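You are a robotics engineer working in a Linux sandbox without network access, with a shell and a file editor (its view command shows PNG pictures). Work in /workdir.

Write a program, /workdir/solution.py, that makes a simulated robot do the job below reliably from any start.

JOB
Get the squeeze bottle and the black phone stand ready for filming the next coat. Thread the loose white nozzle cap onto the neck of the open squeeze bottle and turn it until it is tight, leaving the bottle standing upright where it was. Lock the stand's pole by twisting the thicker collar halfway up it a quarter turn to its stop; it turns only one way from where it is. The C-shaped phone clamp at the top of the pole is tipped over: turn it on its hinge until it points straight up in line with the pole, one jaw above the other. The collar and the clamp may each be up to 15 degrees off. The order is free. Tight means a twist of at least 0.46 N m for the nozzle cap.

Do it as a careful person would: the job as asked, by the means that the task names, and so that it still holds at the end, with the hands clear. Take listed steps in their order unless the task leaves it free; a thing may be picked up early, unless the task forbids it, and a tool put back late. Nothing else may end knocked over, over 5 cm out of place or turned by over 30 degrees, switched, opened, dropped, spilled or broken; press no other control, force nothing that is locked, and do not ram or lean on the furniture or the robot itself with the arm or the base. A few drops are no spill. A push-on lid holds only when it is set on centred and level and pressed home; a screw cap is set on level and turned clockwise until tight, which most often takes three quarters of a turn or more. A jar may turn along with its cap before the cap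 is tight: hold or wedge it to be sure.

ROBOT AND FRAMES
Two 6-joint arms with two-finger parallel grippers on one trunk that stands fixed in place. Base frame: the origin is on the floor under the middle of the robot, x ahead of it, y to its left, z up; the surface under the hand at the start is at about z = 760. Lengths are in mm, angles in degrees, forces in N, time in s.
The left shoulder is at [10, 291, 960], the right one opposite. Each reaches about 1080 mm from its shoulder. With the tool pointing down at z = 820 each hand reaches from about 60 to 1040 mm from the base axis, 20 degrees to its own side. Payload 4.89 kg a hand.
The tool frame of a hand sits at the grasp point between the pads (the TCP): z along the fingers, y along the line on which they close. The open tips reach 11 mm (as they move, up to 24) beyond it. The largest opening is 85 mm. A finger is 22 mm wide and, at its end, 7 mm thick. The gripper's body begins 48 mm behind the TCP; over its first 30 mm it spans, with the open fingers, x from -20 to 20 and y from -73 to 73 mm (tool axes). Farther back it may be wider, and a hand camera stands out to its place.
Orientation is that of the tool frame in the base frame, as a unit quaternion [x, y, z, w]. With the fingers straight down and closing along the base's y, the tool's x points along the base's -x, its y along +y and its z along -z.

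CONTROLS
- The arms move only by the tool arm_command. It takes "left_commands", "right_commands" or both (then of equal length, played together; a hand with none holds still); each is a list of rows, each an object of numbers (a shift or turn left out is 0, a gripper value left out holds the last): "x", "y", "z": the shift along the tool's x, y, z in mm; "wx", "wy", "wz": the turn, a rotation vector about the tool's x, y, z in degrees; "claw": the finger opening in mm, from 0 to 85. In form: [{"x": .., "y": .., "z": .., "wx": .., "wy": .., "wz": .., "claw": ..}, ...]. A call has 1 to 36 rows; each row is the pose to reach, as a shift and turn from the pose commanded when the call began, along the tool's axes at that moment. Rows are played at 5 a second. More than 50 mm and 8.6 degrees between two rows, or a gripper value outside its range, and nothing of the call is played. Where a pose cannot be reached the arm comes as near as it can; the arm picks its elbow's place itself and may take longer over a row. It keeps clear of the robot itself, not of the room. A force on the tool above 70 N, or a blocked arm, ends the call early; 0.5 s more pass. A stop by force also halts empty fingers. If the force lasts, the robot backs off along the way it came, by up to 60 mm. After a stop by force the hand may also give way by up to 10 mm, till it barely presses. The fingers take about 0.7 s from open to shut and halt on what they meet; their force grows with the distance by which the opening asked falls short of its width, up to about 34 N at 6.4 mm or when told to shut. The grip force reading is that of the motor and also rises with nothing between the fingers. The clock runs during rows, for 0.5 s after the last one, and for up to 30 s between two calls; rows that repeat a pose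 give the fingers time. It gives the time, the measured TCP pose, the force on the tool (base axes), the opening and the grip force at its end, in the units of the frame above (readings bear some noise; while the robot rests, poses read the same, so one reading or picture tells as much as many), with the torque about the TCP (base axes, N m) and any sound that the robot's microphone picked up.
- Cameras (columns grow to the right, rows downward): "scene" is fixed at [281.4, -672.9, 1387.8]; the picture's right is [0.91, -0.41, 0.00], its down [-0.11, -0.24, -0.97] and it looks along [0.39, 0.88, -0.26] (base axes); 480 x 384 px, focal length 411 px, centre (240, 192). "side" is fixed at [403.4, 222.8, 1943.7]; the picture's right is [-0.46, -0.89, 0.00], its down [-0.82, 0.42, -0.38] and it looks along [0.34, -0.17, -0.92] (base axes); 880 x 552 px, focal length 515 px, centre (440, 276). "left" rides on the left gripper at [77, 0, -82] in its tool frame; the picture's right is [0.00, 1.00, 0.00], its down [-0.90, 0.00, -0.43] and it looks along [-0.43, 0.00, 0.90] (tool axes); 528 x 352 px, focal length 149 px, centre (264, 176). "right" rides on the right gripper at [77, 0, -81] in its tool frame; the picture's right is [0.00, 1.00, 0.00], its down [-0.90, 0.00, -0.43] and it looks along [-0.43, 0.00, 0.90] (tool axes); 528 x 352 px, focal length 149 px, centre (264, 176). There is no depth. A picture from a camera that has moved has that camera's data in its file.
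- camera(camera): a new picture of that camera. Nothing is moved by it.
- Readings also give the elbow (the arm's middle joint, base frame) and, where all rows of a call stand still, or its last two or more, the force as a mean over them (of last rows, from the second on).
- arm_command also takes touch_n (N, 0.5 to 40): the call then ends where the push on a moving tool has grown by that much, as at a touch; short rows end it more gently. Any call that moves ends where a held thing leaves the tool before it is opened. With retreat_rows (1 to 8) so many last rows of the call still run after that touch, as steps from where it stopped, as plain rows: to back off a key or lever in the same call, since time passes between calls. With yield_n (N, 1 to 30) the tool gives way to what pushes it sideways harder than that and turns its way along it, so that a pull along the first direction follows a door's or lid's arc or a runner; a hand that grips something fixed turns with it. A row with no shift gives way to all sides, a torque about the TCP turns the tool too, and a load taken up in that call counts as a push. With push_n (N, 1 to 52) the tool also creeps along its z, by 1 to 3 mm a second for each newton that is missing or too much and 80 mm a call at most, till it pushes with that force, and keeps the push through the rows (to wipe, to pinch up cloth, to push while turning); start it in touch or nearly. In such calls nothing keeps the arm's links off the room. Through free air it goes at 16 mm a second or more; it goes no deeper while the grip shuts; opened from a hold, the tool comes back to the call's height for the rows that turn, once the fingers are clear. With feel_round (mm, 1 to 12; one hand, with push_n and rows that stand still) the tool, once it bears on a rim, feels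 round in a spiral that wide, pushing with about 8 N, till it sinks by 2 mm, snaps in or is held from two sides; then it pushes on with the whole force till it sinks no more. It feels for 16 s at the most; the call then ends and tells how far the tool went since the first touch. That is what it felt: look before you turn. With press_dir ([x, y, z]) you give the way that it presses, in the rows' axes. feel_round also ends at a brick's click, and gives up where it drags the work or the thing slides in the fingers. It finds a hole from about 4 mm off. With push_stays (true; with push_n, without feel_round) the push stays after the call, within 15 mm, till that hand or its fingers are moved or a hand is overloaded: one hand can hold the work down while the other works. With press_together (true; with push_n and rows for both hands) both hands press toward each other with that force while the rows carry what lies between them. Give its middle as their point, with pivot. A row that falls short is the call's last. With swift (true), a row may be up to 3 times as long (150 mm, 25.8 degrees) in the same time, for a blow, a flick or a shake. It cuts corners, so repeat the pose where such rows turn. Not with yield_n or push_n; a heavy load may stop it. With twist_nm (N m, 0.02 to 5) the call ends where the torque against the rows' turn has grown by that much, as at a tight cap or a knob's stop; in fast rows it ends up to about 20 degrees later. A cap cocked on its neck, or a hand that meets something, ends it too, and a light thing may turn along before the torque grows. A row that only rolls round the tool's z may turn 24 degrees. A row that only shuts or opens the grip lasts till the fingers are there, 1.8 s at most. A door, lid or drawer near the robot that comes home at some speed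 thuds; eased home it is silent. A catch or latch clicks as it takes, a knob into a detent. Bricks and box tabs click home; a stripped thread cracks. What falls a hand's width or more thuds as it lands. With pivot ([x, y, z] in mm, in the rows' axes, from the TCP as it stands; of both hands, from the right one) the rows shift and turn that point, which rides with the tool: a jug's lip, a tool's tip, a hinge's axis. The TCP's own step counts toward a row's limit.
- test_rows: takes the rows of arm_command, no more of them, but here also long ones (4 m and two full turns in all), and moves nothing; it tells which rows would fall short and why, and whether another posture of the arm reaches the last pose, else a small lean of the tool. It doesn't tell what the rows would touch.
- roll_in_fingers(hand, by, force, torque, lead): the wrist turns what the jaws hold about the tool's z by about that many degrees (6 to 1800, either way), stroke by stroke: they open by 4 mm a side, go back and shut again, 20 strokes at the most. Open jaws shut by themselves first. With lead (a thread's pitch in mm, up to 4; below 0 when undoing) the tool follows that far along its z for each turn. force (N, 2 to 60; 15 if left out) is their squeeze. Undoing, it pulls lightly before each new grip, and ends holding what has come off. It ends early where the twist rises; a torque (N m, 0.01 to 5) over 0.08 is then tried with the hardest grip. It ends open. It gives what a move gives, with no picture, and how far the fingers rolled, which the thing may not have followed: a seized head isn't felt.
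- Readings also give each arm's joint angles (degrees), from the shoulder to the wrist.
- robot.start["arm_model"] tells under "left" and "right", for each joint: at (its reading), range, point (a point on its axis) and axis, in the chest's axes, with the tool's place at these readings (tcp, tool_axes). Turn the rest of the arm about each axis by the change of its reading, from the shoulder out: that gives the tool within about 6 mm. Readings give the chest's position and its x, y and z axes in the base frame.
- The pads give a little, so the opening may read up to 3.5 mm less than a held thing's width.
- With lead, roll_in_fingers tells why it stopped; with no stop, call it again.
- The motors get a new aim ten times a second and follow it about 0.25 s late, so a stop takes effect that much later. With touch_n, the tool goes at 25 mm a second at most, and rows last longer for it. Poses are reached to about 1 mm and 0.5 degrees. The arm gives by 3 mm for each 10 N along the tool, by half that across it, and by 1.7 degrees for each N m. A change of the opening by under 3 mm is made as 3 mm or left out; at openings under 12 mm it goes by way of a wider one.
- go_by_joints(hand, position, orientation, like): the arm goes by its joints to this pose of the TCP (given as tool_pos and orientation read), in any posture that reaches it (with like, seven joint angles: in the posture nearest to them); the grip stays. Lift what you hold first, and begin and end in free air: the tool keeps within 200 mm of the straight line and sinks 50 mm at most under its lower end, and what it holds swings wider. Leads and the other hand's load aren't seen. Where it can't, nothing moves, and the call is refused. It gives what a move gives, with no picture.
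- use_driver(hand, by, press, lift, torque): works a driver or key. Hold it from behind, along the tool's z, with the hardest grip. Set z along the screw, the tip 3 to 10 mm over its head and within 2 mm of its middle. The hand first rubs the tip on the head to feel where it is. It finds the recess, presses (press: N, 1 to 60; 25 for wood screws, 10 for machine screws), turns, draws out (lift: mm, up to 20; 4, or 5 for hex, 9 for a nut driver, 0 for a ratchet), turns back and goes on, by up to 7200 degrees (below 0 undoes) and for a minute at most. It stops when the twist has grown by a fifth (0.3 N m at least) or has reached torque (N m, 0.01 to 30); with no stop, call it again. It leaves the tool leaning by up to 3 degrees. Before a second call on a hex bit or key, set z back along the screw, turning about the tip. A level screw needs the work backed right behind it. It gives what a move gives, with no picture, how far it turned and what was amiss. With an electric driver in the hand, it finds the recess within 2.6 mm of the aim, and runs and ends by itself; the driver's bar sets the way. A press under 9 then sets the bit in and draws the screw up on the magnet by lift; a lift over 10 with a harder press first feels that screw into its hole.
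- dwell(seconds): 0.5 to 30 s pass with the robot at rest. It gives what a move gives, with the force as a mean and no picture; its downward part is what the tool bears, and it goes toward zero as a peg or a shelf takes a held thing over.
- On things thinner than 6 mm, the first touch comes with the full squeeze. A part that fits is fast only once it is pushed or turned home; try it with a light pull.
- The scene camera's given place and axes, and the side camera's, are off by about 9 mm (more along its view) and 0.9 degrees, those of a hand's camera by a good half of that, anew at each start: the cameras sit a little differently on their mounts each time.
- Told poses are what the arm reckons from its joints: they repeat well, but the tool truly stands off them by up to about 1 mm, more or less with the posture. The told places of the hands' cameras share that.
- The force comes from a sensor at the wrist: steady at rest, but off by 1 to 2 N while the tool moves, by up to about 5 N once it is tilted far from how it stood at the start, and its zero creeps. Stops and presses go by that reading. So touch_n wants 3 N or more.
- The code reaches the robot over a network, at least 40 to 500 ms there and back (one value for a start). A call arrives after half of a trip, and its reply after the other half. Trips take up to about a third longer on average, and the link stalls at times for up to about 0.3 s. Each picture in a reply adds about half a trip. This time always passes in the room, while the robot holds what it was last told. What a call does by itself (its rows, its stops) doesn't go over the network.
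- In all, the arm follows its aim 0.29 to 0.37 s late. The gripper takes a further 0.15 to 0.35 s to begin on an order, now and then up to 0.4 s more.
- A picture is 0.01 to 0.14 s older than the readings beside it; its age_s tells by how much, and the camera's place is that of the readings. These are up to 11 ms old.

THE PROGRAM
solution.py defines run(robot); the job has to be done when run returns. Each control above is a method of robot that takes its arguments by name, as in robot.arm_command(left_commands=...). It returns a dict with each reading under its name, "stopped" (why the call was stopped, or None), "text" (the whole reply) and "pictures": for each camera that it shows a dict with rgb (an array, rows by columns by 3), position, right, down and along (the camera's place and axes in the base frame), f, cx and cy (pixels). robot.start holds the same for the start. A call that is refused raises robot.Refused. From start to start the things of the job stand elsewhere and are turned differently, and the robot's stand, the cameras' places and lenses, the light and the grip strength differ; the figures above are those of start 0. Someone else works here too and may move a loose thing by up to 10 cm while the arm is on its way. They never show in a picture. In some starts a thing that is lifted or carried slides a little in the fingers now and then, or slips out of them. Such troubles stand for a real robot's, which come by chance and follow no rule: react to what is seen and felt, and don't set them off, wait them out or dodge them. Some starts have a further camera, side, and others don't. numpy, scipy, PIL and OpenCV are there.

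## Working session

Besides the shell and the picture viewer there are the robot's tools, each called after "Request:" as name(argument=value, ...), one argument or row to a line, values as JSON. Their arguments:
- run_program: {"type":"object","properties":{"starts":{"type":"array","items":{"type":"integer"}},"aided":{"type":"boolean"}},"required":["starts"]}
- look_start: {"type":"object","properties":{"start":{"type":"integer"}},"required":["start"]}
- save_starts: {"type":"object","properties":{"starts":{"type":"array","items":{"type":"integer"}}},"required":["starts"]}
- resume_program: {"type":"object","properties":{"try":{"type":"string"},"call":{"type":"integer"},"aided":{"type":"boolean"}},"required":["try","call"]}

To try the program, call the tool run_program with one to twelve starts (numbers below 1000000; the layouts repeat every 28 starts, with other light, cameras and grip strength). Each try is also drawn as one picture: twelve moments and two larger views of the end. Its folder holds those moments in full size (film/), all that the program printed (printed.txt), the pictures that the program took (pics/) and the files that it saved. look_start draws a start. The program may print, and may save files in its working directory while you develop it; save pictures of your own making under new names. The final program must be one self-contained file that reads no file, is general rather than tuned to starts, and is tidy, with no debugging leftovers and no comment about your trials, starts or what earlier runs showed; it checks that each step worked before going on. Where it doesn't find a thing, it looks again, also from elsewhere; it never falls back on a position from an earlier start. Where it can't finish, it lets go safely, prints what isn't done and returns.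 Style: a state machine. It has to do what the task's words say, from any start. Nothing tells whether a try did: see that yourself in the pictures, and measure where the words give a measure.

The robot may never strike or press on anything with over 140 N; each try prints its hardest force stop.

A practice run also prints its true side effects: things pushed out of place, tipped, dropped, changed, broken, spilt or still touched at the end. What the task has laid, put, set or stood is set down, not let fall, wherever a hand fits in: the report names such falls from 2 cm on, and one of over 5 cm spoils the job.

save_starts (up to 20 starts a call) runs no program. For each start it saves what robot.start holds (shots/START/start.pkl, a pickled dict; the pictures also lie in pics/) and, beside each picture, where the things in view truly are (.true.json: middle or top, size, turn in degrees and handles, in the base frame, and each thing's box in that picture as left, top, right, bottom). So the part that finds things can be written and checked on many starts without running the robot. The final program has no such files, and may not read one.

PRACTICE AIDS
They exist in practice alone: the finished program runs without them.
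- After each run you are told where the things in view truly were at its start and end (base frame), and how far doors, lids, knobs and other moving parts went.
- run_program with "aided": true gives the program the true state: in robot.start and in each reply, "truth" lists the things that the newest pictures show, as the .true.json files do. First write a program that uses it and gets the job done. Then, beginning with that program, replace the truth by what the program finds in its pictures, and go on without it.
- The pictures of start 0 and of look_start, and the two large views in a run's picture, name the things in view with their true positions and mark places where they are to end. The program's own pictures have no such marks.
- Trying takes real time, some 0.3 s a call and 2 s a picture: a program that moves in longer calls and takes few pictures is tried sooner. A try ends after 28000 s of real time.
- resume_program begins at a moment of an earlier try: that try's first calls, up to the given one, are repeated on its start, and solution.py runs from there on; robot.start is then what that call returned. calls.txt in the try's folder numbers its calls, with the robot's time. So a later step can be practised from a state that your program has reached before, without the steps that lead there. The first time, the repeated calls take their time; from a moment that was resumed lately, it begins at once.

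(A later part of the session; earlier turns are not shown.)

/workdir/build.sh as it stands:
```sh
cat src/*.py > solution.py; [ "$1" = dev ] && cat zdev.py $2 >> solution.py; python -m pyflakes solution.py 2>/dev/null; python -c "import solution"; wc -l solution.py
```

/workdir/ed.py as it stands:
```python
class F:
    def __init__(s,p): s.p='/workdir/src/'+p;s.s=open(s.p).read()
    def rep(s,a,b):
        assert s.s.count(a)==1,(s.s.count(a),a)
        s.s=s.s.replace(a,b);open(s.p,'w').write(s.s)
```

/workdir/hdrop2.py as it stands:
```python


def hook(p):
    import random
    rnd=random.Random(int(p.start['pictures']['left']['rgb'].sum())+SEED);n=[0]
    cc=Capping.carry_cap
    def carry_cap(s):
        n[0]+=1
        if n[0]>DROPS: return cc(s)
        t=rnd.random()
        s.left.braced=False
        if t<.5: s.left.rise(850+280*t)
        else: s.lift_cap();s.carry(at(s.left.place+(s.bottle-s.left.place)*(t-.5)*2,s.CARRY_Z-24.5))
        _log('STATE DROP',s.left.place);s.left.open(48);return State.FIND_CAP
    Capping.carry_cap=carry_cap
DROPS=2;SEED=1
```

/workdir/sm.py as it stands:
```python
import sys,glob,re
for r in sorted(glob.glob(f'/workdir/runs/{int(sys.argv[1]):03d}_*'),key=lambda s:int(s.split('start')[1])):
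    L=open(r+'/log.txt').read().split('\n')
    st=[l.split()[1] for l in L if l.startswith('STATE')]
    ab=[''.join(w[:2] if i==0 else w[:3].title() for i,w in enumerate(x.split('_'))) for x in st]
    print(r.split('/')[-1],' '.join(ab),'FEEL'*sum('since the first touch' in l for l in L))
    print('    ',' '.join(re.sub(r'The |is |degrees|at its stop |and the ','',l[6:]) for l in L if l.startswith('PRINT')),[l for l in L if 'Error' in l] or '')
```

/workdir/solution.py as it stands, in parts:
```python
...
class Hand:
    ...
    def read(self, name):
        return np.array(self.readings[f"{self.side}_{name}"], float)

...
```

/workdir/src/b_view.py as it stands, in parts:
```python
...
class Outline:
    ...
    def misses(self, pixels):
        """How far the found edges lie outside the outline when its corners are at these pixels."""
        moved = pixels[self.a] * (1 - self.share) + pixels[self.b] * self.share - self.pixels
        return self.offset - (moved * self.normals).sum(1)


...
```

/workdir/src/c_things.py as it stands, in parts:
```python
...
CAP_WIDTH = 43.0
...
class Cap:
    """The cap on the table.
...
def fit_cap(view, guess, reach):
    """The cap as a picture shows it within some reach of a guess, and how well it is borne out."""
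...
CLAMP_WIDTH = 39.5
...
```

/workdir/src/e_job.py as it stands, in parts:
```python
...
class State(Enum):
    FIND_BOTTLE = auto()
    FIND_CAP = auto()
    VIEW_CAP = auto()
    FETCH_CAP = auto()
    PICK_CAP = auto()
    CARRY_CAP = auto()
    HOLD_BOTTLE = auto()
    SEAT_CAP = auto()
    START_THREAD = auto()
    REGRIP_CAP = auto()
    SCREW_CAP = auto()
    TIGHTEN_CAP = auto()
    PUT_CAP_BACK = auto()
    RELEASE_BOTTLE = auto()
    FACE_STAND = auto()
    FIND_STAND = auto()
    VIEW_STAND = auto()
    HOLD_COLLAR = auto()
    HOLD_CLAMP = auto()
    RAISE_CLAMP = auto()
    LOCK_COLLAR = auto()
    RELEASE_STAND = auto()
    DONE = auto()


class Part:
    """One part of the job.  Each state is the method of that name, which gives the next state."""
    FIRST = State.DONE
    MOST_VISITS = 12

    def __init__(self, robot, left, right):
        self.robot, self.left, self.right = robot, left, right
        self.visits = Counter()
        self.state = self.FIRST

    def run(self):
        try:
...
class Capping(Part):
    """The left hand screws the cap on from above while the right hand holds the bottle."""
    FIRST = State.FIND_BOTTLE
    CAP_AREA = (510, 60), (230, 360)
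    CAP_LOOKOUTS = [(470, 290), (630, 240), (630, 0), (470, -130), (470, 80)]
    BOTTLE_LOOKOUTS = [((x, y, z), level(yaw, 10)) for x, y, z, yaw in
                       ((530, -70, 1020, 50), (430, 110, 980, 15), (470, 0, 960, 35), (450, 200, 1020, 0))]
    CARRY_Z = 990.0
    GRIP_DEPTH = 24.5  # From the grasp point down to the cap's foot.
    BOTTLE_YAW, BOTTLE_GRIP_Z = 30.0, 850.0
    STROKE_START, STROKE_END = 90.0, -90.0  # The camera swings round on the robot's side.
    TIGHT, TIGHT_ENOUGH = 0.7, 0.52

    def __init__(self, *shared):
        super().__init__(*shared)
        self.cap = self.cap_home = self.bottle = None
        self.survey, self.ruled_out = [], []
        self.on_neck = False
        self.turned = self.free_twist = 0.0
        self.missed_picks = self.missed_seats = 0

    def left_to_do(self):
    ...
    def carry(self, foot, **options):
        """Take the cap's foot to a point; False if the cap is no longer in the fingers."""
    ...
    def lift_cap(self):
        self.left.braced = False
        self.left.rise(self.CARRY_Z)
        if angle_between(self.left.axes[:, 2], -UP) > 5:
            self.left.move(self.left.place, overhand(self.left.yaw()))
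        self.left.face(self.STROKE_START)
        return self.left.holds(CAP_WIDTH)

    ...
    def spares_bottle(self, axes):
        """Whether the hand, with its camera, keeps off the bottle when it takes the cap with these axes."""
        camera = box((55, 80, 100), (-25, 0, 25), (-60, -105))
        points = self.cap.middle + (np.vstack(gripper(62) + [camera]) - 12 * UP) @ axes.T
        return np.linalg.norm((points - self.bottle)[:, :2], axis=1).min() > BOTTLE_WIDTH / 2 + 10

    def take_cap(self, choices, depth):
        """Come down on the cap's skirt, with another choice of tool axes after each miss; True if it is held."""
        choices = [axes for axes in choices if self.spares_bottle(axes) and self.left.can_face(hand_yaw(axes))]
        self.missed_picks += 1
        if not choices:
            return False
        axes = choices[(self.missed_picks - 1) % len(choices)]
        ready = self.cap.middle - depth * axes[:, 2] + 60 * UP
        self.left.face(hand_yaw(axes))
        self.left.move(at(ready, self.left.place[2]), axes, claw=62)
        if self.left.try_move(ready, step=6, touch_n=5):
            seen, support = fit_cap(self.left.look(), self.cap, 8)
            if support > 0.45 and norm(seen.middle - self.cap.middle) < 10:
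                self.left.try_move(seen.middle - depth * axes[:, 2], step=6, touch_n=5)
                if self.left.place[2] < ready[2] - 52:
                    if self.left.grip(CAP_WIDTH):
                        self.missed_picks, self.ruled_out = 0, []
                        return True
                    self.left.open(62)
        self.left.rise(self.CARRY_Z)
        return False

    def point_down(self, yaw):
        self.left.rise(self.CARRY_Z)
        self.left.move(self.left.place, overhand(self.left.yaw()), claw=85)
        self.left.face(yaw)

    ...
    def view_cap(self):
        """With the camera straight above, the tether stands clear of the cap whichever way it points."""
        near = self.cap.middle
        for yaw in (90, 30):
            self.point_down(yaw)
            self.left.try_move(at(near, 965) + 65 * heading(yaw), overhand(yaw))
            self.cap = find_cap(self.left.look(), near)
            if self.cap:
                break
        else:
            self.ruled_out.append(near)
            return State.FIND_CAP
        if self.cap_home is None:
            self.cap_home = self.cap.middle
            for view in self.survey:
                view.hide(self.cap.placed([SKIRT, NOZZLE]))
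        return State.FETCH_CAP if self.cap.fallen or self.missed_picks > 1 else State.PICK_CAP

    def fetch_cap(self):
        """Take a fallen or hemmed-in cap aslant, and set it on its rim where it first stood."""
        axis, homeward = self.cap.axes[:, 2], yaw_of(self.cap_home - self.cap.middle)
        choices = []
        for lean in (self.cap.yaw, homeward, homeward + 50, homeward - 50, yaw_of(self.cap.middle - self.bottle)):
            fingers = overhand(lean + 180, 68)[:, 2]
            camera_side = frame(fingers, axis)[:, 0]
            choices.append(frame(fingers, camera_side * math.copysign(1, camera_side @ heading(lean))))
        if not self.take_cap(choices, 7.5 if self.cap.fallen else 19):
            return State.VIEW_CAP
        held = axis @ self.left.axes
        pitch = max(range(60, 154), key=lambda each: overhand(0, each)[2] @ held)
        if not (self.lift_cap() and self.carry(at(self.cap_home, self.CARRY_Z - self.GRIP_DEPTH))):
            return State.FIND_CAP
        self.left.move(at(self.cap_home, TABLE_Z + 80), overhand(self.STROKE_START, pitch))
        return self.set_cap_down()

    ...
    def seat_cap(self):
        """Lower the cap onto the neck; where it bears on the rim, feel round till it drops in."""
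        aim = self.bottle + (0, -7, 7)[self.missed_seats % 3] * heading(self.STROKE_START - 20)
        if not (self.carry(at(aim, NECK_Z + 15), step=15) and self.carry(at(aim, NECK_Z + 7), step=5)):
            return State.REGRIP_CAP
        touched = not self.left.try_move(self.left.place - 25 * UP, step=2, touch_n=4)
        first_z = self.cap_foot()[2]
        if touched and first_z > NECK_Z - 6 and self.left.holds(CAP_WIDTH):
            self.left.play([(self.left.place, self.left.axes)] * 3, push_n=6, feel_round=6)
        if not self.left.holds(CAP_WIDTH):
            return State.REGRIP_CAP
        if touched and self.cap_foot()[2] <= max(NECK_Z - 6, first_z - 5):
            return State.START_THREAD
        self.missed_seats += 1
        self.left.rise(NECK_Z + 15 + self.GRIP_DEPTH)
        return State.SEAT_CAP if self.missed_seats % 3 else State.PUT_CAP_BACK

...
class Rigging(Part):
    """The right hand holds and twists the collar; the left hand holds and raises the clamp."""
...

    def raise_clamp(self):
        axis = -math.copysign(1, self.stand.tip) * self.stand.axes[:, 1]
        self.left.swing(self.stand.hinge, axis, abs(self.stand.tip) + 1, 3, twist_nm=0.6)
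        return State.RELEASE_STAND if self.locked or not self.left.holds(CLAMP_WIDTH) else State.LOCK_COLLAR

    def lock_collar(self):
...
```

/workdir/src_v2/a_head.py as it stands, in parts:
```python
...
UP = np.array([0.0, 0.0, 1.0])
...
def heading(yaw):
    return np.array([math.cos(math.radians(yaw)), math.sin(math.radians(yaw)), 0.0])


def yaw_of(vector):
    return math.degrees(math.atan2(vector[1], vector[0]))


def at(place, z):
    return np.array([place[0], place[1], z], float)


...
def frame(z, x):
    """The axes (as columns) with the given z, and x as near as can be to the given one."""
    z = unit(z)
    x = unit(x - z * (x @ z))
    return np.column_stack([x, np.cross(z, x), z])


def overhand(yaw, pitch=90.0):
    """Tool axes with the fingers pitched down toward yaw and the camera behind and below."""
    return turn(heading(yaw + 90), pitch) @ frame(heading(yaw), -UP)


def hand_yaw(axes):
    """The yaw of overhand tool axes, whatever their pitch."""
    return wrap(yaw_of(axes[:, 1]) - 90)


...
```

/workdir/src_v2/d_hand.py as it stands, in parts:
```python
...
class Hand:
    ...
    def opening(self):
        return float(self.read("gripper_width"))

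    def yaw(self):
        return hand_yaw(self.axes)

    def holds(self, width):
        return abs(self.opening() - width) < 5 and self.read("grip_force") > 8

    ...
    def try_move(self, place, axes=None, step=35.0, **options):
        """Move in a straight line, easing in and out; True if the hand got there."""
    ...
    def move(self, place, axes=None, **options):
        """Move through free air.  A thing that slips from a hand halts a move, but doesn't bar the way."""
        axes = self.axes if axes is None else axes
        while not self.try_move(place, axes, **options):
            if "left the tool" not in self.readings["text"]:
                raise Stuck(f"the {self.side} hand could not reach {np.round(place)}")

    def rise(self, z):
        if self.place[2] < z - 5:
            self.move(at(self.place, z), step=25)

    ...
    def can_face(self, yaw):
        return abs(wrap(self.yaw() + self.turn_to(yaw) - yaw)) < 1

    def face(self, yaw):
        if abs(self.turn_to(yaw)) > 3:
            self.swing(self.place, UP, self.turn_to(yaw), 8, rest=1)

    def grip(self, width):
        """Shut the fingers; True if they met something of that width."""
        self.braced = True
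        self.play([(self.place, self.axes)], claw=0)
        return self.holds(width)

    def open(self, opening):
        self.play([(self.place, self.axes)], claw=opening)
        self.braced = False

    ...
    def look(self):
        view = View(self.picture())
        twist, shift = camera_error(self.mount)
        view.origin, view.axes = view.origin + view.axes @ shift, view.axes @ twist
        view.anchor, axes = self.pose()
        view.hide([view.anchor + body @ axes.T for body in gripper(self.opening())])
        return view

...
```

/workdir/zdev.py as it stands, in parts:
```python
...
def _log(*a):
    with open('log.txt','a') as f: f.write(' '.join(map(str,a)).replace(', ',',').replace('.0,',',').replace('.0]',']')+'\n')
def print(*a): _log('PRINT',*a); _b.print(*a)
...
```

View /workdir/v/b.png

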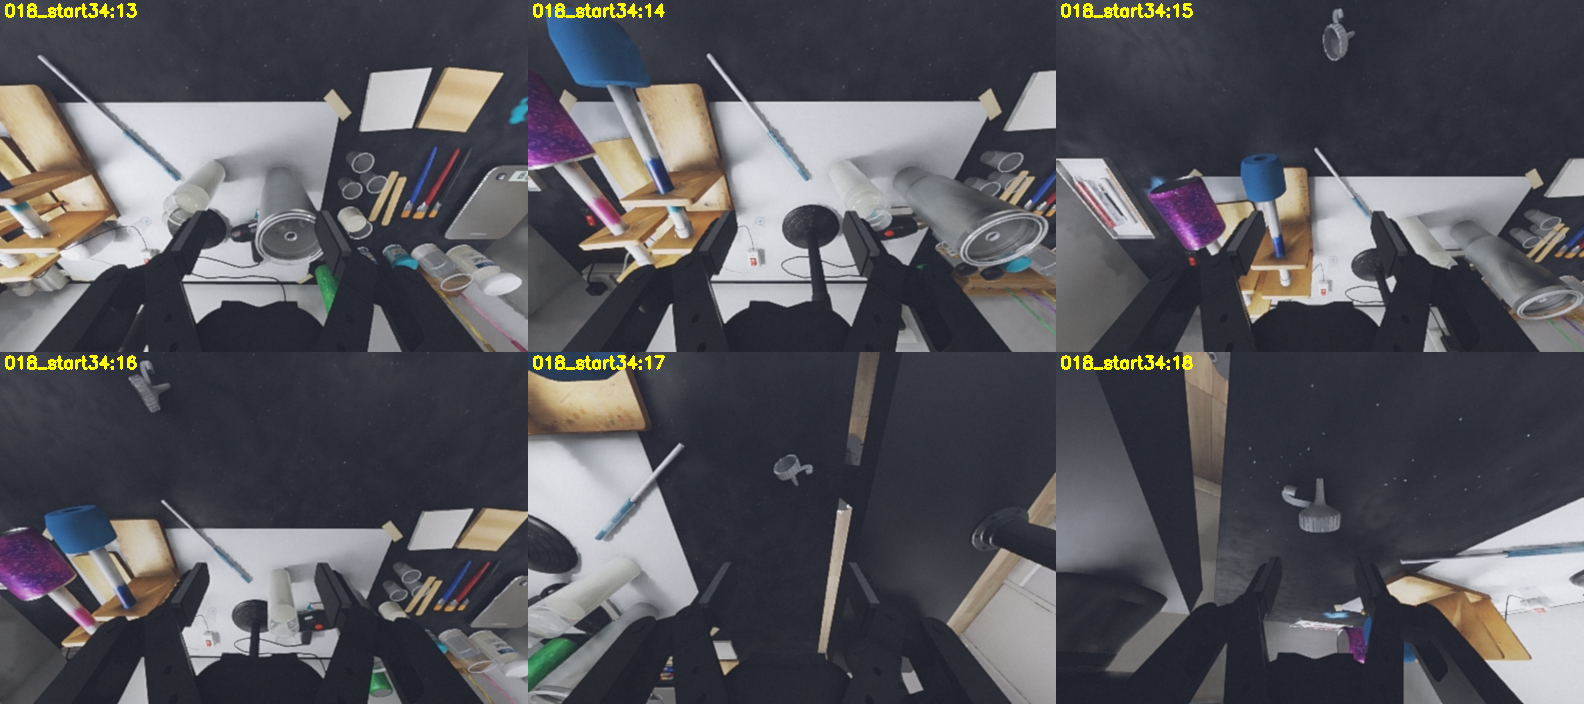

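```bash
cd /workdir && for s in 32 34; do grep -B3 "left the tool" runs/018_start$s/log.txt | sed -E 's/ q .*//' | cut -c1-120; done; python - <<'E'
from ed import F
f=F('e_job.py');s=f.s
f.rep("CAP_AREA = (510, 60), (230, 360)","CAP_AREA = (480, 40), (260, 380)")
f.rep("[(470, 290), (630, 240), (630, 0), (470, -130), (470, 80)]","[(410, 290), (630, 240), (630, 0), (410, -160), (440, 70)]")
f.rep("    MOST_VISITS = 12","    MOST_VISITS = 20")
f.rep("    FETCH_CAP = auto()\n","    DRAG_CAP = auto()\n    RIGHT_CAP = auto()\n")
a=s.index("    def take_cap(");b=s.index("    def point_down")
f.rep(s[a:b],'''    def reach_for_cap(self, choices, depth):
        """Come down round the cap's skirt, with another choice of tool axes after each miss; True if there."""
        choices = [axes for axes in choices if self.spares_bottle(axes) and self.left.can_face(hand_yaw(axes))]
        if not choices:
            return False
        axes = choices[self.missed_picks % len(choices)]
        ready = self.cap.middle - depth * axes[:, 2] + 60 * UP
        self.left.face(hand_yaw(axes))
        before = self.left.place, self.left.axes
        if not self.left.try_move(at(ready, self.left.place[2]), axes, claw=62):
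            self.left.move(*before)
            return False
        if not self.left.try_move(ready, step=6, touch_n=5):
            return False
        seen, support = fit_cap(self.left.look(), self.cap, 8)
        if support < 0.45:
            return False
        self.left.try_move(seen.middle - depth * axes[:, 2], step=6, touch_n=5)
        return self.left.place[2] < ready[2] - 52

    def take_cap(self, choices, depth, anyhow=False):
        """Grip the cap across its skirt, or else by any part of it; after a miss, come up again."""
        if self.reach_for_cap(choices, depth):
            if self.left.grip(CAP_WIDTH) or (anyhow and self.left.opening() > 3):
                self.missed_picks, self.ruled_out = 0, []
                return True
            self.left.open(62)
        self.missed_picks += 1
        self.left.rise(self.CARRY_Z)
        return False

''')
s=f.s
a=s.index("        return State.FETCH_CAP if self.cap.fallen");b=s.index("        held = axis @ self.left.axes")
f.rep(s[a:b],'''        if self.missed_picks > 1:
            return State.DRAG_CAP
        return State.RIGHT_CAP if self.cap.fallen else State.PICK_CAP

    def drag_cap(self):
        """Pinch a hemmed-in cap however it lies, and draw it along the table into the open."""
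        homeward = yaw_of(self.cap_home - self.cap.middle)
        choices = [overhand(homeward + 180 + aside, self.SLANT) for aside in (0, 45, -45, 90, -90, 135, -135)]
        choices = [axes for axes in choices if self.spares_bottle(axes)]
        if self.take_cap(choices[-2:] + choices[:-2], 7.5 if self.cap.fallen else 19, anyhow=True):
            start = self.left.place
            self.left.try_move(start - 70 * heading(self.left.yaw()) + 3 * UP, step=5, touch_n=5)
            self.cap = Cap(self.cap.middle + self.left.place - start)
            self.left.open(62)
            self.left.rise(self.CARRY_Z)
        return State.VIEW_CAP

    def right_cap(self):
        """Take a fallen cap aslant, and set it on its rim where it first stood."""
        axis = self.cap.axes[:, 2]
        choices = []
        for lean in (self.cap.yaw, yaw_of(self.cap_home - self.cap.middle)):
            fingers = overhand(lean + 180, self.SLANT)[:, 2]
            camera_side = frame(fingers, axis)[:, 0]
            choices.append(frame(fingers, camera_side * math.copysign(1, camera_side @ heading(lean))))
        if not self.take_cap(choices, 7.5):
            return State.VIEW_CAP
''')
# the choice of grip moves on with each miss of the same kind
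f.rep("axes = choices[self.missed_picks % len(choices)]","axes = choices[self.misses[self.state] % len(choices)]")
f.rep("self.missed_picks, self.ruled_out = 0, []","self.misses, self.ruled_out = Counter(), []")
f.rep("        self.missed_picks += 1\n","        self.misses[self.state] += 1\n")
f.rep('''        if self.missed_picks > 1:
            return State.DRAG_CAP
        return State.RIGHT_CAP if self.cap.fallen else State.PICK_CAP
''','''        plan = State.RIGHT_CAP if self.cap.fallen else State.PICK_CAP
        return plan if self.misses[plan] < 2 else State.DRAG_CAP
''')
f.rep('''        choices = [axes for axes in choices if self.spares_bottle(axes)]
        if self.take_cap(choices[-2:] + choices[:-2], 7.5''','''        if self.take_cap(choices, 7.5''')
f.rep("        self.missed_picks = self.missed_seats = 0\n","        self.misses = Counter()\n")
f.rep("(0, -7, 7)[self.missed_seats % 3]","(0, -7, 7)[self.misses[self.state] % 3]")
f.rep("self.missed_seats += 1","self.misses[self.state] += 1")
f.rep("if self.missed_seats % 3 else","if self.misses[self.state] % 3 else")
f.rep('''    def raise_clamp(self):
''','''    def raise_clamp(self):
        """Swing the clamp up to its stop, then grip it anew so that no pull stays on the pole."""
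''')
f.rep('''        return State.RELEASE_STAND if self.locked or not self.left.holds(CLAMP_WIDTH) else State.LOCK_COLLAR
''','''        self.left.open(50)
        return State.RELEASE_STAND if self.locked or not self.left.grip(CLAMP_WIDTH) else State.LOCK_COLLAR
''')
E
sed -i 's/fetch_cap/right_cap/' t11.py; sh build.sh dev hdrop2.py
```

```text
PIC 20_l_fetch_cap [([453,76,774],-4,118),([654,154,842],88,0)] [([862,53,971],90.0),([859,53,1186],80.0)]
   76 l 169.6 [453.7,64.6,789.4] F [-0.2,-0.4,0.3] T [0.06,0.02,0.03] w 61.9 0.1
   77 l 171.9 [453.8,64.6,789.5] F [0.1,-0.5,0.1] T [0.07,0.04,0.03] w 43.2 38.7
   78 l 174.0 [453.5,65,917.9] F [0.1,-0.6,-0.7] T [0.02,0.05,0] w 16.8 1.8
   59 l 111.8 [299.9,-101.4,789.1] F [0,0.5,-0.3] T [-0.07,-0.01,0] w 42.8 45.2
   60 l 114.9 [299.9,-101.4,990.3] F [-0.5,0.9,-1.1] T [-0.14,-0.1,-0.01] w 42.4 41.3
   61 l 116.5 [299.4,-102.5,990] F [-0.3,0.5,-0.4] T [-0.07,-0.04,0] w 42.4 41.9
   62 l 119.3 [299.2,-102.1,990.1] F [-0.5,0.7,0.1] T [-0.09,-0.1,0] w 30.0 1.3
1292 solution.py
```

Request:
run_program(
  starts=[34,37,42],
  aided=true,
)

```text
start 34: the program crashed; ended at 94 s after 53 calls; force stops 0; side effects: squeeze bottle/cap tipped; picture: runs/019_start34/film.png
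truly, at the start (base frame, mm): squeeze bottle middle [693.0, 119.0, 842.0], turned -49.0 degrees; stand twist clutch middle [862.0, 53.0, 971.0], turned to 90.0 degrees (shut 0.0, open 90.0); phone holder middle [880.0, 64.0, 1189.0], turned to 80.0 degrees (shut 0.0, open 80.0)
truly, at the end (base frame, mm): squeeze bottle middle [693.0, 119.0, 842.0], turned -49.0 degrees; stand twist clutch middle [862.0, 53.0, 971.0], turned to 90.0 degrees (shut 0.0, open 90.0); phone holder middle [880.0, 64.0, 1189.0], turned to 80.0 degrees (shut 0.0, open 80.0); nozzle cap middle [350.0, 169.0, 774.0], turned 152.0 degrees; bottle tip cap middle [378.0, 167.0, 768.0], turned to 72.6 degrees (shut 0.0, open 100.0); tumbler middle [570.0, -369.0, 858.0], turned -83.0 degrees; work lamp head middle [828.0, -445.0, 1186.0], turned to 0.0 degrees (shut 0.0, open 45.0); crumpled paper scrap middle [682.0, 269.0, 891.0], turned -8.0 degrees; right turner arm middle [649.0, -359.0, 858.0], turned to -0.0 degrees (shut 0.0, open 360.0); crumpled paper scrap middle [685.0, 290.0, 891.0], turned -54.0 degrees; crumpled paper scrap middle [689.0, 259.0, 878.0], turned -124.0 degrees; crumpled paper scrap middle [701.0, 250.0, 888.0], turned -118.0 degrees; crumpled paper scrap middle [701.0, 305.0, 892.0], turned 116.0 degrees; clear cup lid middle [713.0, 283.0, 933.0], turned -90.0 degrees; crumpled paper scrap middle [702.0, 288.0, 857.0], turned -169.0 degrees; tile coaster middle [545.0, 485.0, 764.0], turned -86.0 degrees
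truly, parts that move: stand twist clutch turns from 0 (shut) to 90 (open) degrees: 90 at the start, 90 to 90 on the way, 90 at the end; phone holder turns from 0 (shut) to 80 (open) degrees: 80 at the start, 80 to 80 on the way, 80 at the end; bottle tip cap turns from 0 (shut) to 100 (open) degrees: 72 at the start, 72 to 72.6 on the way, 72.6 at the end; left turner arm turns from 0 (shut) to 360 (open) degrees: 0 at the start, 0 to 0 on the way, 0 at the end; right turner arm turns from 0 (shut) to 360 (open) degrees: -0 at the start, -0 to -0 on the way, -0 at the end; stand pole slides from 0 (shut) to 130 (open) mm: 0.1 at the start, 0.1 to 0.1 on the way, 0.1 at the end; work lamp head turns from 0 (shut) to 45 (open) degrees: 0 at the start, 0 to 0 on the way, 0 at the end
Traceback (most recent call last):
  File "solution.py", line 1275, in run
    try: _run(p)
         ~~~~^^^
  File "solution.py", line 1217, in run
    part(robot, left, right).run()
    ~~~~~~~~~~~~~~~~~~~~~~~~~~~~^^
  File "solution.py", line 731, in run
    self.state = getattr(self, self.state.name.lower())()
                 ~~~~~~~~~~~~~~~~~~~~~~~~~~~~~~~~~~~~~~^^
  File "solution.py", line 1269, in f
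    def f(s): p.state=n;_log('STATE',n);return g(s)
                                               ~^^^
  File "solution.py", line 928, in right_cap
    fingers = overhand(lean + 180, self.SLANT)[:, 2]
                                   ^^^^^^^^^^
AttributeError: 'Capping' object has no attribute 'SLANT'

start 37: the program crashed; ended at 165 s after 80 calls; force stops 0; side effects: squeeze bottle/cap tipped; picture: runs/019_start37/film.png
truly, at the start (base frame, mm): squeeze bottle middle [620.0, 155.0, 842.0], turned -38.0 degrees; stand twist clutch middle [862.0, 53.0, 971.0], turned to 90.0 degrees (shut 0.0, open 90.0); phone holder middle [880.0, 64.0, 1189.0], turned to 80.0 degrees (shut 0.0, open 80.0)
truly, at the end (base frame, mm): squeeze bottle middle [620.0, 155.0, 842.0], turned -38.0 degrees; stand twist clutch middle [862.0, 53.0, 971.0], turned to 90.0 degrees (shut 0.0, open 90.0); phone holder middle [880.0, 64.0, 1189.0], turned to 80.0 degrees (shut 0.0, open 80.0); nozzle cap middle [481.0, 210.0, 774.0], turned 22.0 degrees; bottle tip cap middle [461.0, 190.0, 768.0], turned to 72.7 degrees (shut 0.0, open 100.0); crumpled paper scrap middle [682.0, 269.0, 891.0], turned -8.0 degrees; crumpled paper scrap middle [685.0, 290.0, 891.0], turned -54.0 degrees; crumpled paper scrap middle [701.0, 305.0, 892.0], turned 116.0 degrees; crumpled paper scrap middle [701.0, 249.0, 888.0], turned -118.0 degrees; clear cup lid middle [713.0, 283.0, 933.0], turned -90.0 degrees; crumpled paper scrap middle [702.0, 288.0, 857.0], turned -169.0 degrees; crumpled paper scrap middle [711.0, 311.0, 877.0], turned 101.0 degrees; crumpled paper scrap middle [714.0, 281.0, 869.0], turned 163.0 degrees; crumpled paper scrap middle [710.0,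 273.0, 849.0], turned 134.0 degrees; crumpled paper scrap middle [725.0, 308.0, 888.0], turned -142.0 degrees; crumpled paper scrap middle [726.0, 251.0, 889.0], turned -29.0 degrees
truly, parts that move: stand twist clutch turns from 0 (shut) to 90 (open) degrees: 90 at the start, 90 to 90 on the way, 90 at the end; phone holder turns from 0 (shut) to 80 (open) degrees: 80 at the start, 80 to 80 on the way, 80 at the end; bottle tip cap turns from 0 (shut) to 100 (open) degrees: 72 at the start, 72 to 72.7 on the way, 72.7 at the end; left turner arm turns from 0 (shut) to 360 (open) degrees: 0 at the start, 0 to 0 on the way, 0 at the end; right turner arm turns from 0 (shut) to 360 (open) degrees: -0 at the start, -0 to -0 on the way, -0 at the end; stand pole slides from 0 (shut) to 130 (open) mm: 0.1 at the start, 0.1 to 0.1 on the way, 0.1 at the end; work lamp head turns from 0 (shut) to 45 (open) degrees: 0 at the start, 0 to 0 on the way, 0 at the end
Traceback (most recent call last):
  File "solution.py", line 1275, in run
    try: _run(p)
         ~~~~^^^
  File "solution.py", line 1217, in run
    part(robot, left, right).run()
    ~~~~~~~~~~~~~~~~~~~~~~~~~~~~^^
  File "solution.py", line 731, in run
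    self.state = getattr(self, self.state.name.lower())()
                 ~~~~~~~~~~~~~~~~~~~~~~~~~~~~~~~~~~~~~~^^
  File "solution.py", line 1269, in f
    def f(s): p.state=n;_log('STATE',n);return g(s)
                                               ~^^^
  File "solution.py", line 928, in right_cap
    fingers = overhand(lean + 180, self.SLANT)[:, 2]
                                   ^^^^^^^^^^
AttributeError: 'Capping' object has no attribute 'SLANT'

start 42: the program crashed; ended at 106 s after 53 calls; force stops 0; side effects: squeeze bottle/cap tipped; picture: runs/019_start42/film.png
truly, at the start (base frame, mm): squeeze bottle middle [585.0, 304.0, 842.0], turned 114.0 degrees; stand twist clutch middle [862.0, 53.0, 971.0], turned to 90.0 degrees (shut 0.0, open 90.0); phone holder middle [880.0, 64.0, 1189.0], turned to 80.0 degrees (shut 0.0, open 80.0)
truly, at the end (base frame, mm): squeeze bottle middle [585.0, 304.0, 842.0], turned 114.0 degrees; stand twist clutch middle [862.0, 53.0, 971.0], turned to 90.0 degrees (shut 0.0, open 90.0); phone holder middle [880.0, 64.0, 1189.0], turned to 80.0 degrees (shut 0.0, open 80.0); clear cup lid middle [713.0, 283.0, 933.0], turned -90.0 degrees; nozzle cap middle [572.0, 60.0, 775.0], turned -148.0 degrees; bottle tip cap middle [589.0, 82.0, 769.0], turned to 73.1 degrees (shut 0.0, open 100.0); crumpled paper scrap middle [726.0, 251.0, 889.0], turned -29.0 degrees; crumpled paper scrap middle [701.0, 305.0, 892.0], turned 116.0 degrees; crumpled paper scrap middle [714.0, 281.0, 869.0], turned 163.0 degrees; crumpled paper scrap middle [742.0, 267.0, 888.0], turned -20.0 degrees; steel drying cup middle [713.0, 279.0, 848.0], turned -90.0 degrees; crumpled paper scrap middle [725.0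, 308.0, 888.0], turned -142.0 degrees; top-coated pen barrel middle [654.0, -5.0, 767.0], turned 127.0 degrees; pen stick middle [550.0, -82.0, 767.0], turned 127.0 degrees; stand pole middle [861.0, 53.0, 1013.0], slid to 0.1 (shut 0.0, open 130.0); tumbler middle [570.0, -369.0, 858.0], turned -83.0 degrees
truly, parts that move: stand twist clutch turns from 0 (shut) to 90 (open) degrees: 90 at the start, 90 to 90 on the way, 90 at the end; phone holder turns from 0 (shut) to 80 (open) degrees: 80 at the start, 80 to 80 on the way, 80 at the end; bottle tip cap turns from 0 (shut) to 100 (open) degrees: 72 at the start, 72 to 73.1 on the way, 73.1 at the end; left turner arm turns from 0 (shut) to 360 (open) degrees: 0 at the start, 0 to 0 on the way, 0 at the end; right turner arm turns from 0 (shut) to 360 (open) degrees: -0 at the start, -0 to -0 on the way, -0 at the end; stand pole slides from 0 (shut) to 130 (open) mm: 0.1 at the start, 0.1 to 0.1 on the way, 0.1 at the end; work lamp head turns from 0 (shut) to 45 (open) degrees: 0 at the start, 0 to 0 on the way, 0 at the end
Traceback (most recent call last):
  File "solution.py", line 1275, in run
    try: _run(p)
         ~~~~^^^
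  File "solution.py", line 1217, in run
    part(robot, left, right).run()
    ~~~~~~~~~~~~~~~~~~~~~~~~~~~~^^
  File "solution.py", line 731, in run
    self.state = getattr(self, self.state.name.lower())()
                 ~~~~~~~~~~~~~~~~~~~~~~~~~~~~~~~~~~~~~~^^
  File "solution.py", line 1269, in f
    def f(s): p.state=n;_log('STATE',n);return g(s)
                                               ~^^^
  File "solution.py", line 928, in right_cap
    fingers = overhand(lean + 180, self.SLANT)[:, 2]
                                   ^^^^^^^^^^
AttributeError: 'Capping' object has no attribute 'SLANT'
```

```bash
cd /workdir && python - <<'E'
from ed import F
f=F('e_job.py')
f.rep("    BOTTLE_YAW, BOTTLE_GRIP_Z =","    SLANT = 68.0  # The least pitch of the fingers at which the camera stays off the table.\n    BOTTLE_YAW, BOTTLE_GRIP_Z =")
E
cat > chk.py <<'E'
import ast,glob,builtins,re
src=''.join(open(f).read() for f in sorted(glob.glob('/workdir/src/*.py')));t=ast.parse(src)
defined=set(dir(builtins));used=set();attrs=set()
for n in ast.walk(t):
    if isinstance(n,(ast.FunctionDef,ast.ClassDef)): defined.add(n.name)
    elif isinstance(n,ast.arg): defined.add(n.arg)
    elif isinstance(n,ast.alias): defined.add((n.asname or n.name).split('.')[0])
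    elif isinstance(n,ast.ExceptHandler): defined.add(n.name)
    elif isinstance(n,ast.Name): (defined if isinstance(n.ctx,ast.Store) else used).add(n.id)
    elif isinstance(n,ast.Attribute):
        if isinstance(n.ctx,ast.Store): defined.add(n.attr)
        else:
            attrs.add(n.attr)
            if re.match(r'(self(\.(left|right|cap|stand))?|State|hand|view|cap|stand)$',ast.unparse(n.value)): used.add(n.attr)
states={s.lower() for s in re.findall(r'(\w+) = auto',src)}
print('undefined',used-defined,'unused',defined-used-attrs-set(dir(builtins))-states-{'run','__init__','_'},'no method',states-defined-{'done'})
print('long',[i+1 for i,l in enumerate(src.split('\n')) if len(l)>120])
E
echo 'cat src/*.py > solution.py; [ "$1" = dev ] && cat zdev.py $2 >> solution.py; python chk.py; python -c "import solution"; wc -l solution.py' > build.sh
cat > hnear.py <<'E'


def hook(p):
    import random
    rnd=random.Random(int(p.start['pictures']['left']['rgb'].sum()));n=[0]
    def carry_cap(s):
        n[0]+=1
        if n[0]>DROPS: s.left.open(60);s.left.rise(990);print('all drops recovered');return State.DONE
        s.left.braced=False;s.lift_cap()
        y=rnd.uniform(120,200) if n[0]==1 else rnd.uniform(-130,-70)
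        q=s.bottle+60*heading(y);s.carry(at(q,s.CARRY_Z));s.left.face(y)
        s.left.try_move(s.left.place,overhand(y,145));s.left.try_move(at(q,805),step=6,touch_n=5)
        _log('STATE DROP',s.left.place);s.left.open(60);s.left.rise(1000)
        return State.FIND_CAP
    Capping.carry_cap=carry_cap;Rigging.FIRST=State.DONE
DROPS=2
E
sh build.sh dev hnear.py
```

```text
undefined set() unused set() no method set()
long []
1293 solution.py
```

Request:
run_program(
  starts=[33,36,42],
  aided=true,
)

```text
start 33: the program ran to its end; ended at 368 s after 161 calls; force stops 0; side effects: none; picture: runs/020_start33/film.png
truly, at the start (base frame, mm): squeeze bottle middle [573.0, 254.0, 842.0], turned -173.0 degrees; stand twist clutch middle [862.0, 53.0, 971.0], turned to 90.0 degrees (shut 0.0, open 90.0); phone holder middle [880.0, 64.0, 1189.0], turned to 80.0 degrees (shut 0.0, open 80.0)
truly, at the end (base frame, mm): squeeze bottle middle [576.0, 254.0, 842.0], turned -175.0 degrees; stand twist clutch middle [862.0, 53.0, 971.0], turned to 90.0 degrees (shut 0.0, open 90.0); phone holder middle [880.0, 64.0, 1189.0], turned to 80.0 degrees (shut 0.0, open 80.0); bottle tip cap middle [457.0, 72.0, 792.0], turned to 72.8 degrees (shut 0.0, open 100.0); nozzle cap middle [448.0, 46.0, 784.0], turned -95.0 degrees; pen stick middle [550.0, -82.0, 767.0], turned 127.0 degrees; top-coated pen barrel middle [654.0, -5.0, 767.0], turned 127.0 degrees; left turner arm middle [552.0, -221.0, 858.0], turned to 0.0 degrees (shut 0.0, open 360.0); tumbler middle [570.0, -369.0, 858.0], turned -83.0 degrees; work lamp head middle [828.0, -445.0, 1186.0], turned to 0.0 degrees (shut 0.0, open 45.0); crumpled paper scrap middle [701.0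, 249.0, 888.0], turned -118.0 degrees; right turner arm middle [649.0, -359.0, 858.0], turned to -0.0 degrees (shut 0.0, open 360.0); clear cup lid middle [713.0, 283.0, 933.0], turned -90.0 degrees; crumpled paper scrap middle [726.0, 251.0, 889.0], turned -29.0 degrees; crumpled paper scrap middle [710.0, 273.0, 849.0], turned 134.0 degrees; crumpled paper scrap middle [714.0, 281.0, 869.0], turned 163.0 degrees
truly, parts that move: stand twist clutch turns from 0 (shut) to 90 (open) degrees: 90 at the start, 90 to 90 on the way, 90 at the end; phone holder turns from 0 (shut) to 80 (open) degrees: 80 at the start, 80 to 80 on the way, 80 at the end; bottle tip cap turns from 0 (shut) to 100 (open) degrees: 72 at the start, 72 to 72.8 on the way, 72.8 at the end; left turner arm turns from 0 (shut) to 360 (open) degrees: 0 at the start, 0 to 0 on the way, 0 at the end; right turner arm turns from 0 (shut) to 360 (open) degrees: -0 at the start, -0 to -0 on the way, -0 at the end; stand pole slides from 0 (shut) to 130 (open) mm: 0.1 at the start, 0.1 to 0.1 on the way, 0.1 at the end; work lamp head turns from 0 (shut) to 45 (open) degrees: 0 at the start, 0 to 0 on the way, 0 at the end; heat gun button slides from 0 (shut) to 2 (open) mm: -0 at the start, -0 to -0 on the way, -0 at the end
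all drops recovered

start 36: the program ran to its end; ended at 304 s after 132 calls; force stops 0; side effects: none; picture: runs/020_start36/film.png
truly, at the start (base frame, mm): squeeze bottle middle [578.0, 192.0, 842.0], turned 144.0 degrees; stand twist clutch middle [862.0, 53.0, 971.0], turned to 90.0 degrees (shut 0.0, open 90.0); phone holder middle [880.0, 64.0, 1189.0], turned to 80.0 degrees (shut 0.0, open 80.0)
truly, at the end (base frame, mm): squeeze bottle middle [580.0, 195.0, 842.0], turned 143.0 degrees; stand twist clutch middle [862.0, 53.0, 971.0], turned to 90.0 degrees (shut 0.0, open 90.0); phone holder middle [880.0, 64.0, 1189.0], turned to 80.0 degrees (shut 0.0, open 80.0); bottle tip cap middle [423.0, 33.0, 792.0], turned to 72.3 degrees (shut 0.0, open 100.0); nozzle cap middle [447.0, 47.0, 784.0], turned 44.0 degrees; pen stick middle [550.0, -82.0, 767.0], turned 127.0 degrees; top-coated pen barrel middle [654.0, -5.0, 767.0], turned 127.0 degrees; tumbler middle [570.0, -369.0, 858.0], turned -83.0 degrees; left turner arm middle [552.0, -221.0, 858.0], turned to 0.0 degrees (shut 0.0, open 360.0); work lamp head middle [828.0, -445.0, 1186.0], turned to 0.0 degrees (shut 0.0, open 45.0); crumpled paper scrap middle [682.0, 269.0, 891.0], turned -8.0 degrees; right turner arm middle [649.0, -359.0, 858.0], turned to -0.0 degrees (shut 0.0, open 360.0); crumpled paper scrap middle [685.0, 290.0, 891.0], turned -54.0 degrees; clear cup lid middle [713.0, 283.0, 933.0], turned -90.0 degrees; crumpled paper scrap middle [701.0, 305.0, 892.0], turned 116.0 degrees; steel drying cup middle [713.0, 279.0, 848.0], turned -90.0 degrees
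truly, parts that move: stand twist clutch turns from 0 (shut) to 90 (open) degrees: 90 at the start, 90 to 90 on the way, 90 at the end; phone holder turns from 0 (shut) to 80 (open) degrees: 80 at the start, 80 to 80 on the way, 80 at the end; bottle tip cap turns from 0 (shut) to 100 (open) degrees: 72 at the start, 72 to 72.5 on the way, 72.3 at the end; left turner arm turns from 0 (shut) to 360 (open) degrees: 0 at the start, 0 to 0 on the way, 0 at the end; right turner arm turns from 0 (shut) to 360 (open) degrees: -0 at the start, -0 to -0 on the way, -0 at the end; stand pole slides from 0 (shut) to 130 (open) mm: 0.1 at the start, 0.1 to 0.1 on the way, 0.1 at the end; work lamp head turns from 0 (shut) to 45 (open) degrees: 0 at the start, 0 to 0 on the way, 0 at the end; heat gun button slides from 0 (shut) to 2 (open) mm: -0 at the start, -0 to -0 on the way, -0 at the end
all drops recovered

start 42: the program ran to its end; ended at 319 s after 133 calls; force stops 0; side effects: none; picture: runs/020_start42/film.png
truly, at the start (base frame, mm): squeeze bottle middle [585.0, 304.0, 842.0], turned 114.0 degrees; stand twist clutch middle [862.0, 53.0, 971.0], turned to 90.0 degrees (shut 0.0, open 90.0); phone holder middle [880.0, 64.0, 1189.0], turned to 80.0 degrees (shut 0.0, open 80.0)
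truly, at the end (base frame, mm): squeeze bottle middle [587.0, 302.0, 842.0], turned 116.0 degrees; stand twist clutch middle [862.0, 53.0, 971.0], turned to 90.0 degrees (shut 0.0, open 90.0); phone holder middle [880.0, 64.0, 1189.0], turned to 80.0 degrees (shut 0.0, open 80.0); bottle tip cap middle [424.0, 30.0, 793.0], turned to 72.1 degrees (shut 0.0, open 100.0); nozzle cap middle [446.0, 47.0, 784.0], turned 51.0 degrees; pen stick middle [550.0, -82.0, 767.0], turned 127.0 degrees; top-coated pen barrel middle [654.0, -5.0, 767.0], turned 127.0 degrees; tumbler middle [570.0, -369.0, 858.0], turned -83.0 degrees; left turner arm middle [552.0, -221.0, 858.0], turned to 0.0 degrees (shut 0.0, open 360.0); work lamp head middle [828.0, -445.0, 1186.0], turned to 0.0 degrees (shut 0.0, open 45.0); right turner arm middle [649.0, -359.0, 858.0], turned to -0.0 degrees (shut 0.0, open 360.0); clear cup lid middle [713.0, 283.0, 933.0], turned -90.0 degrees; crumpled paper scrap middle [726.0, 251.0, 889.0], turned -29.0 degrees; crumpled paper scrap middle [714.0, 281.0, 869.0], turned 163.0 degrees; crumpled paper scrap middle [701.0, 305.0, 892.0], turned 116.0 degrees; crumpled paper scrap middle [742.0, 267.0, 888.0], turned -20.0 degrees
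truly, parts that move: stand twist clutch turns from 0 (shut) to 90 (open) degrees: 90 at the start, 90 to 90 on the way, 90 at the end; phone holder turns from 0 (shut) to 80 (open) degrees: 80 at the start, 80 to 80 on the way, 80 at the end; bottle tip cap turns from 0 (shut) to 100 (open) degrees: 72 at the start, 72 to 72.6 on the way, 72.1 at the end; left turner arm turns from 0 (shut) to 360 (open) degrees: 0 at the start, 0 to 0 on the way, 0 at the end; right turner arm turns from 0 (shut) to 360 (open) degrees: -0 at the start, -0 to -0 on the way, -0 at the end; stand pole slides from 0 (shut) to 130 (open) mm: 0.1 at the start, 0.1 to 0.1 on the way, 0.1 at the end; work lamp head turns from 0 (shut) to 45 (open) degrees: 0 at the start, 0 to 0 on the way, 0 at the end; heat gun button slides from 0 (shut) to 2 (open) mm: -0 at the start, -0 to -0 on the way, -0 at the end
all drops recovered
```

```bash
cd /workdir && python sm.py 20 | grep start; sh build.sh dev
```

```text
020_start33 fiBot fiCap viCap piCap DR fiCap viCap riCap viCap riCap viCap drCap viCap riCap viCap piCap DR fiCap viCap riCap viCap piCap 
020_start36 fiBot fiCap viCap piCap DR fiCap viCap riCap viCap piCap DR fiCap viCap riCap viCap piCap 
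020_start42 fiBot fiCap viCap piCap DR fiCap viCap riCap viCap piCap DR fiCap viCap riCap viCap piCap 
undefined set() unused set() no method set()
long []
1277 solution.py
```

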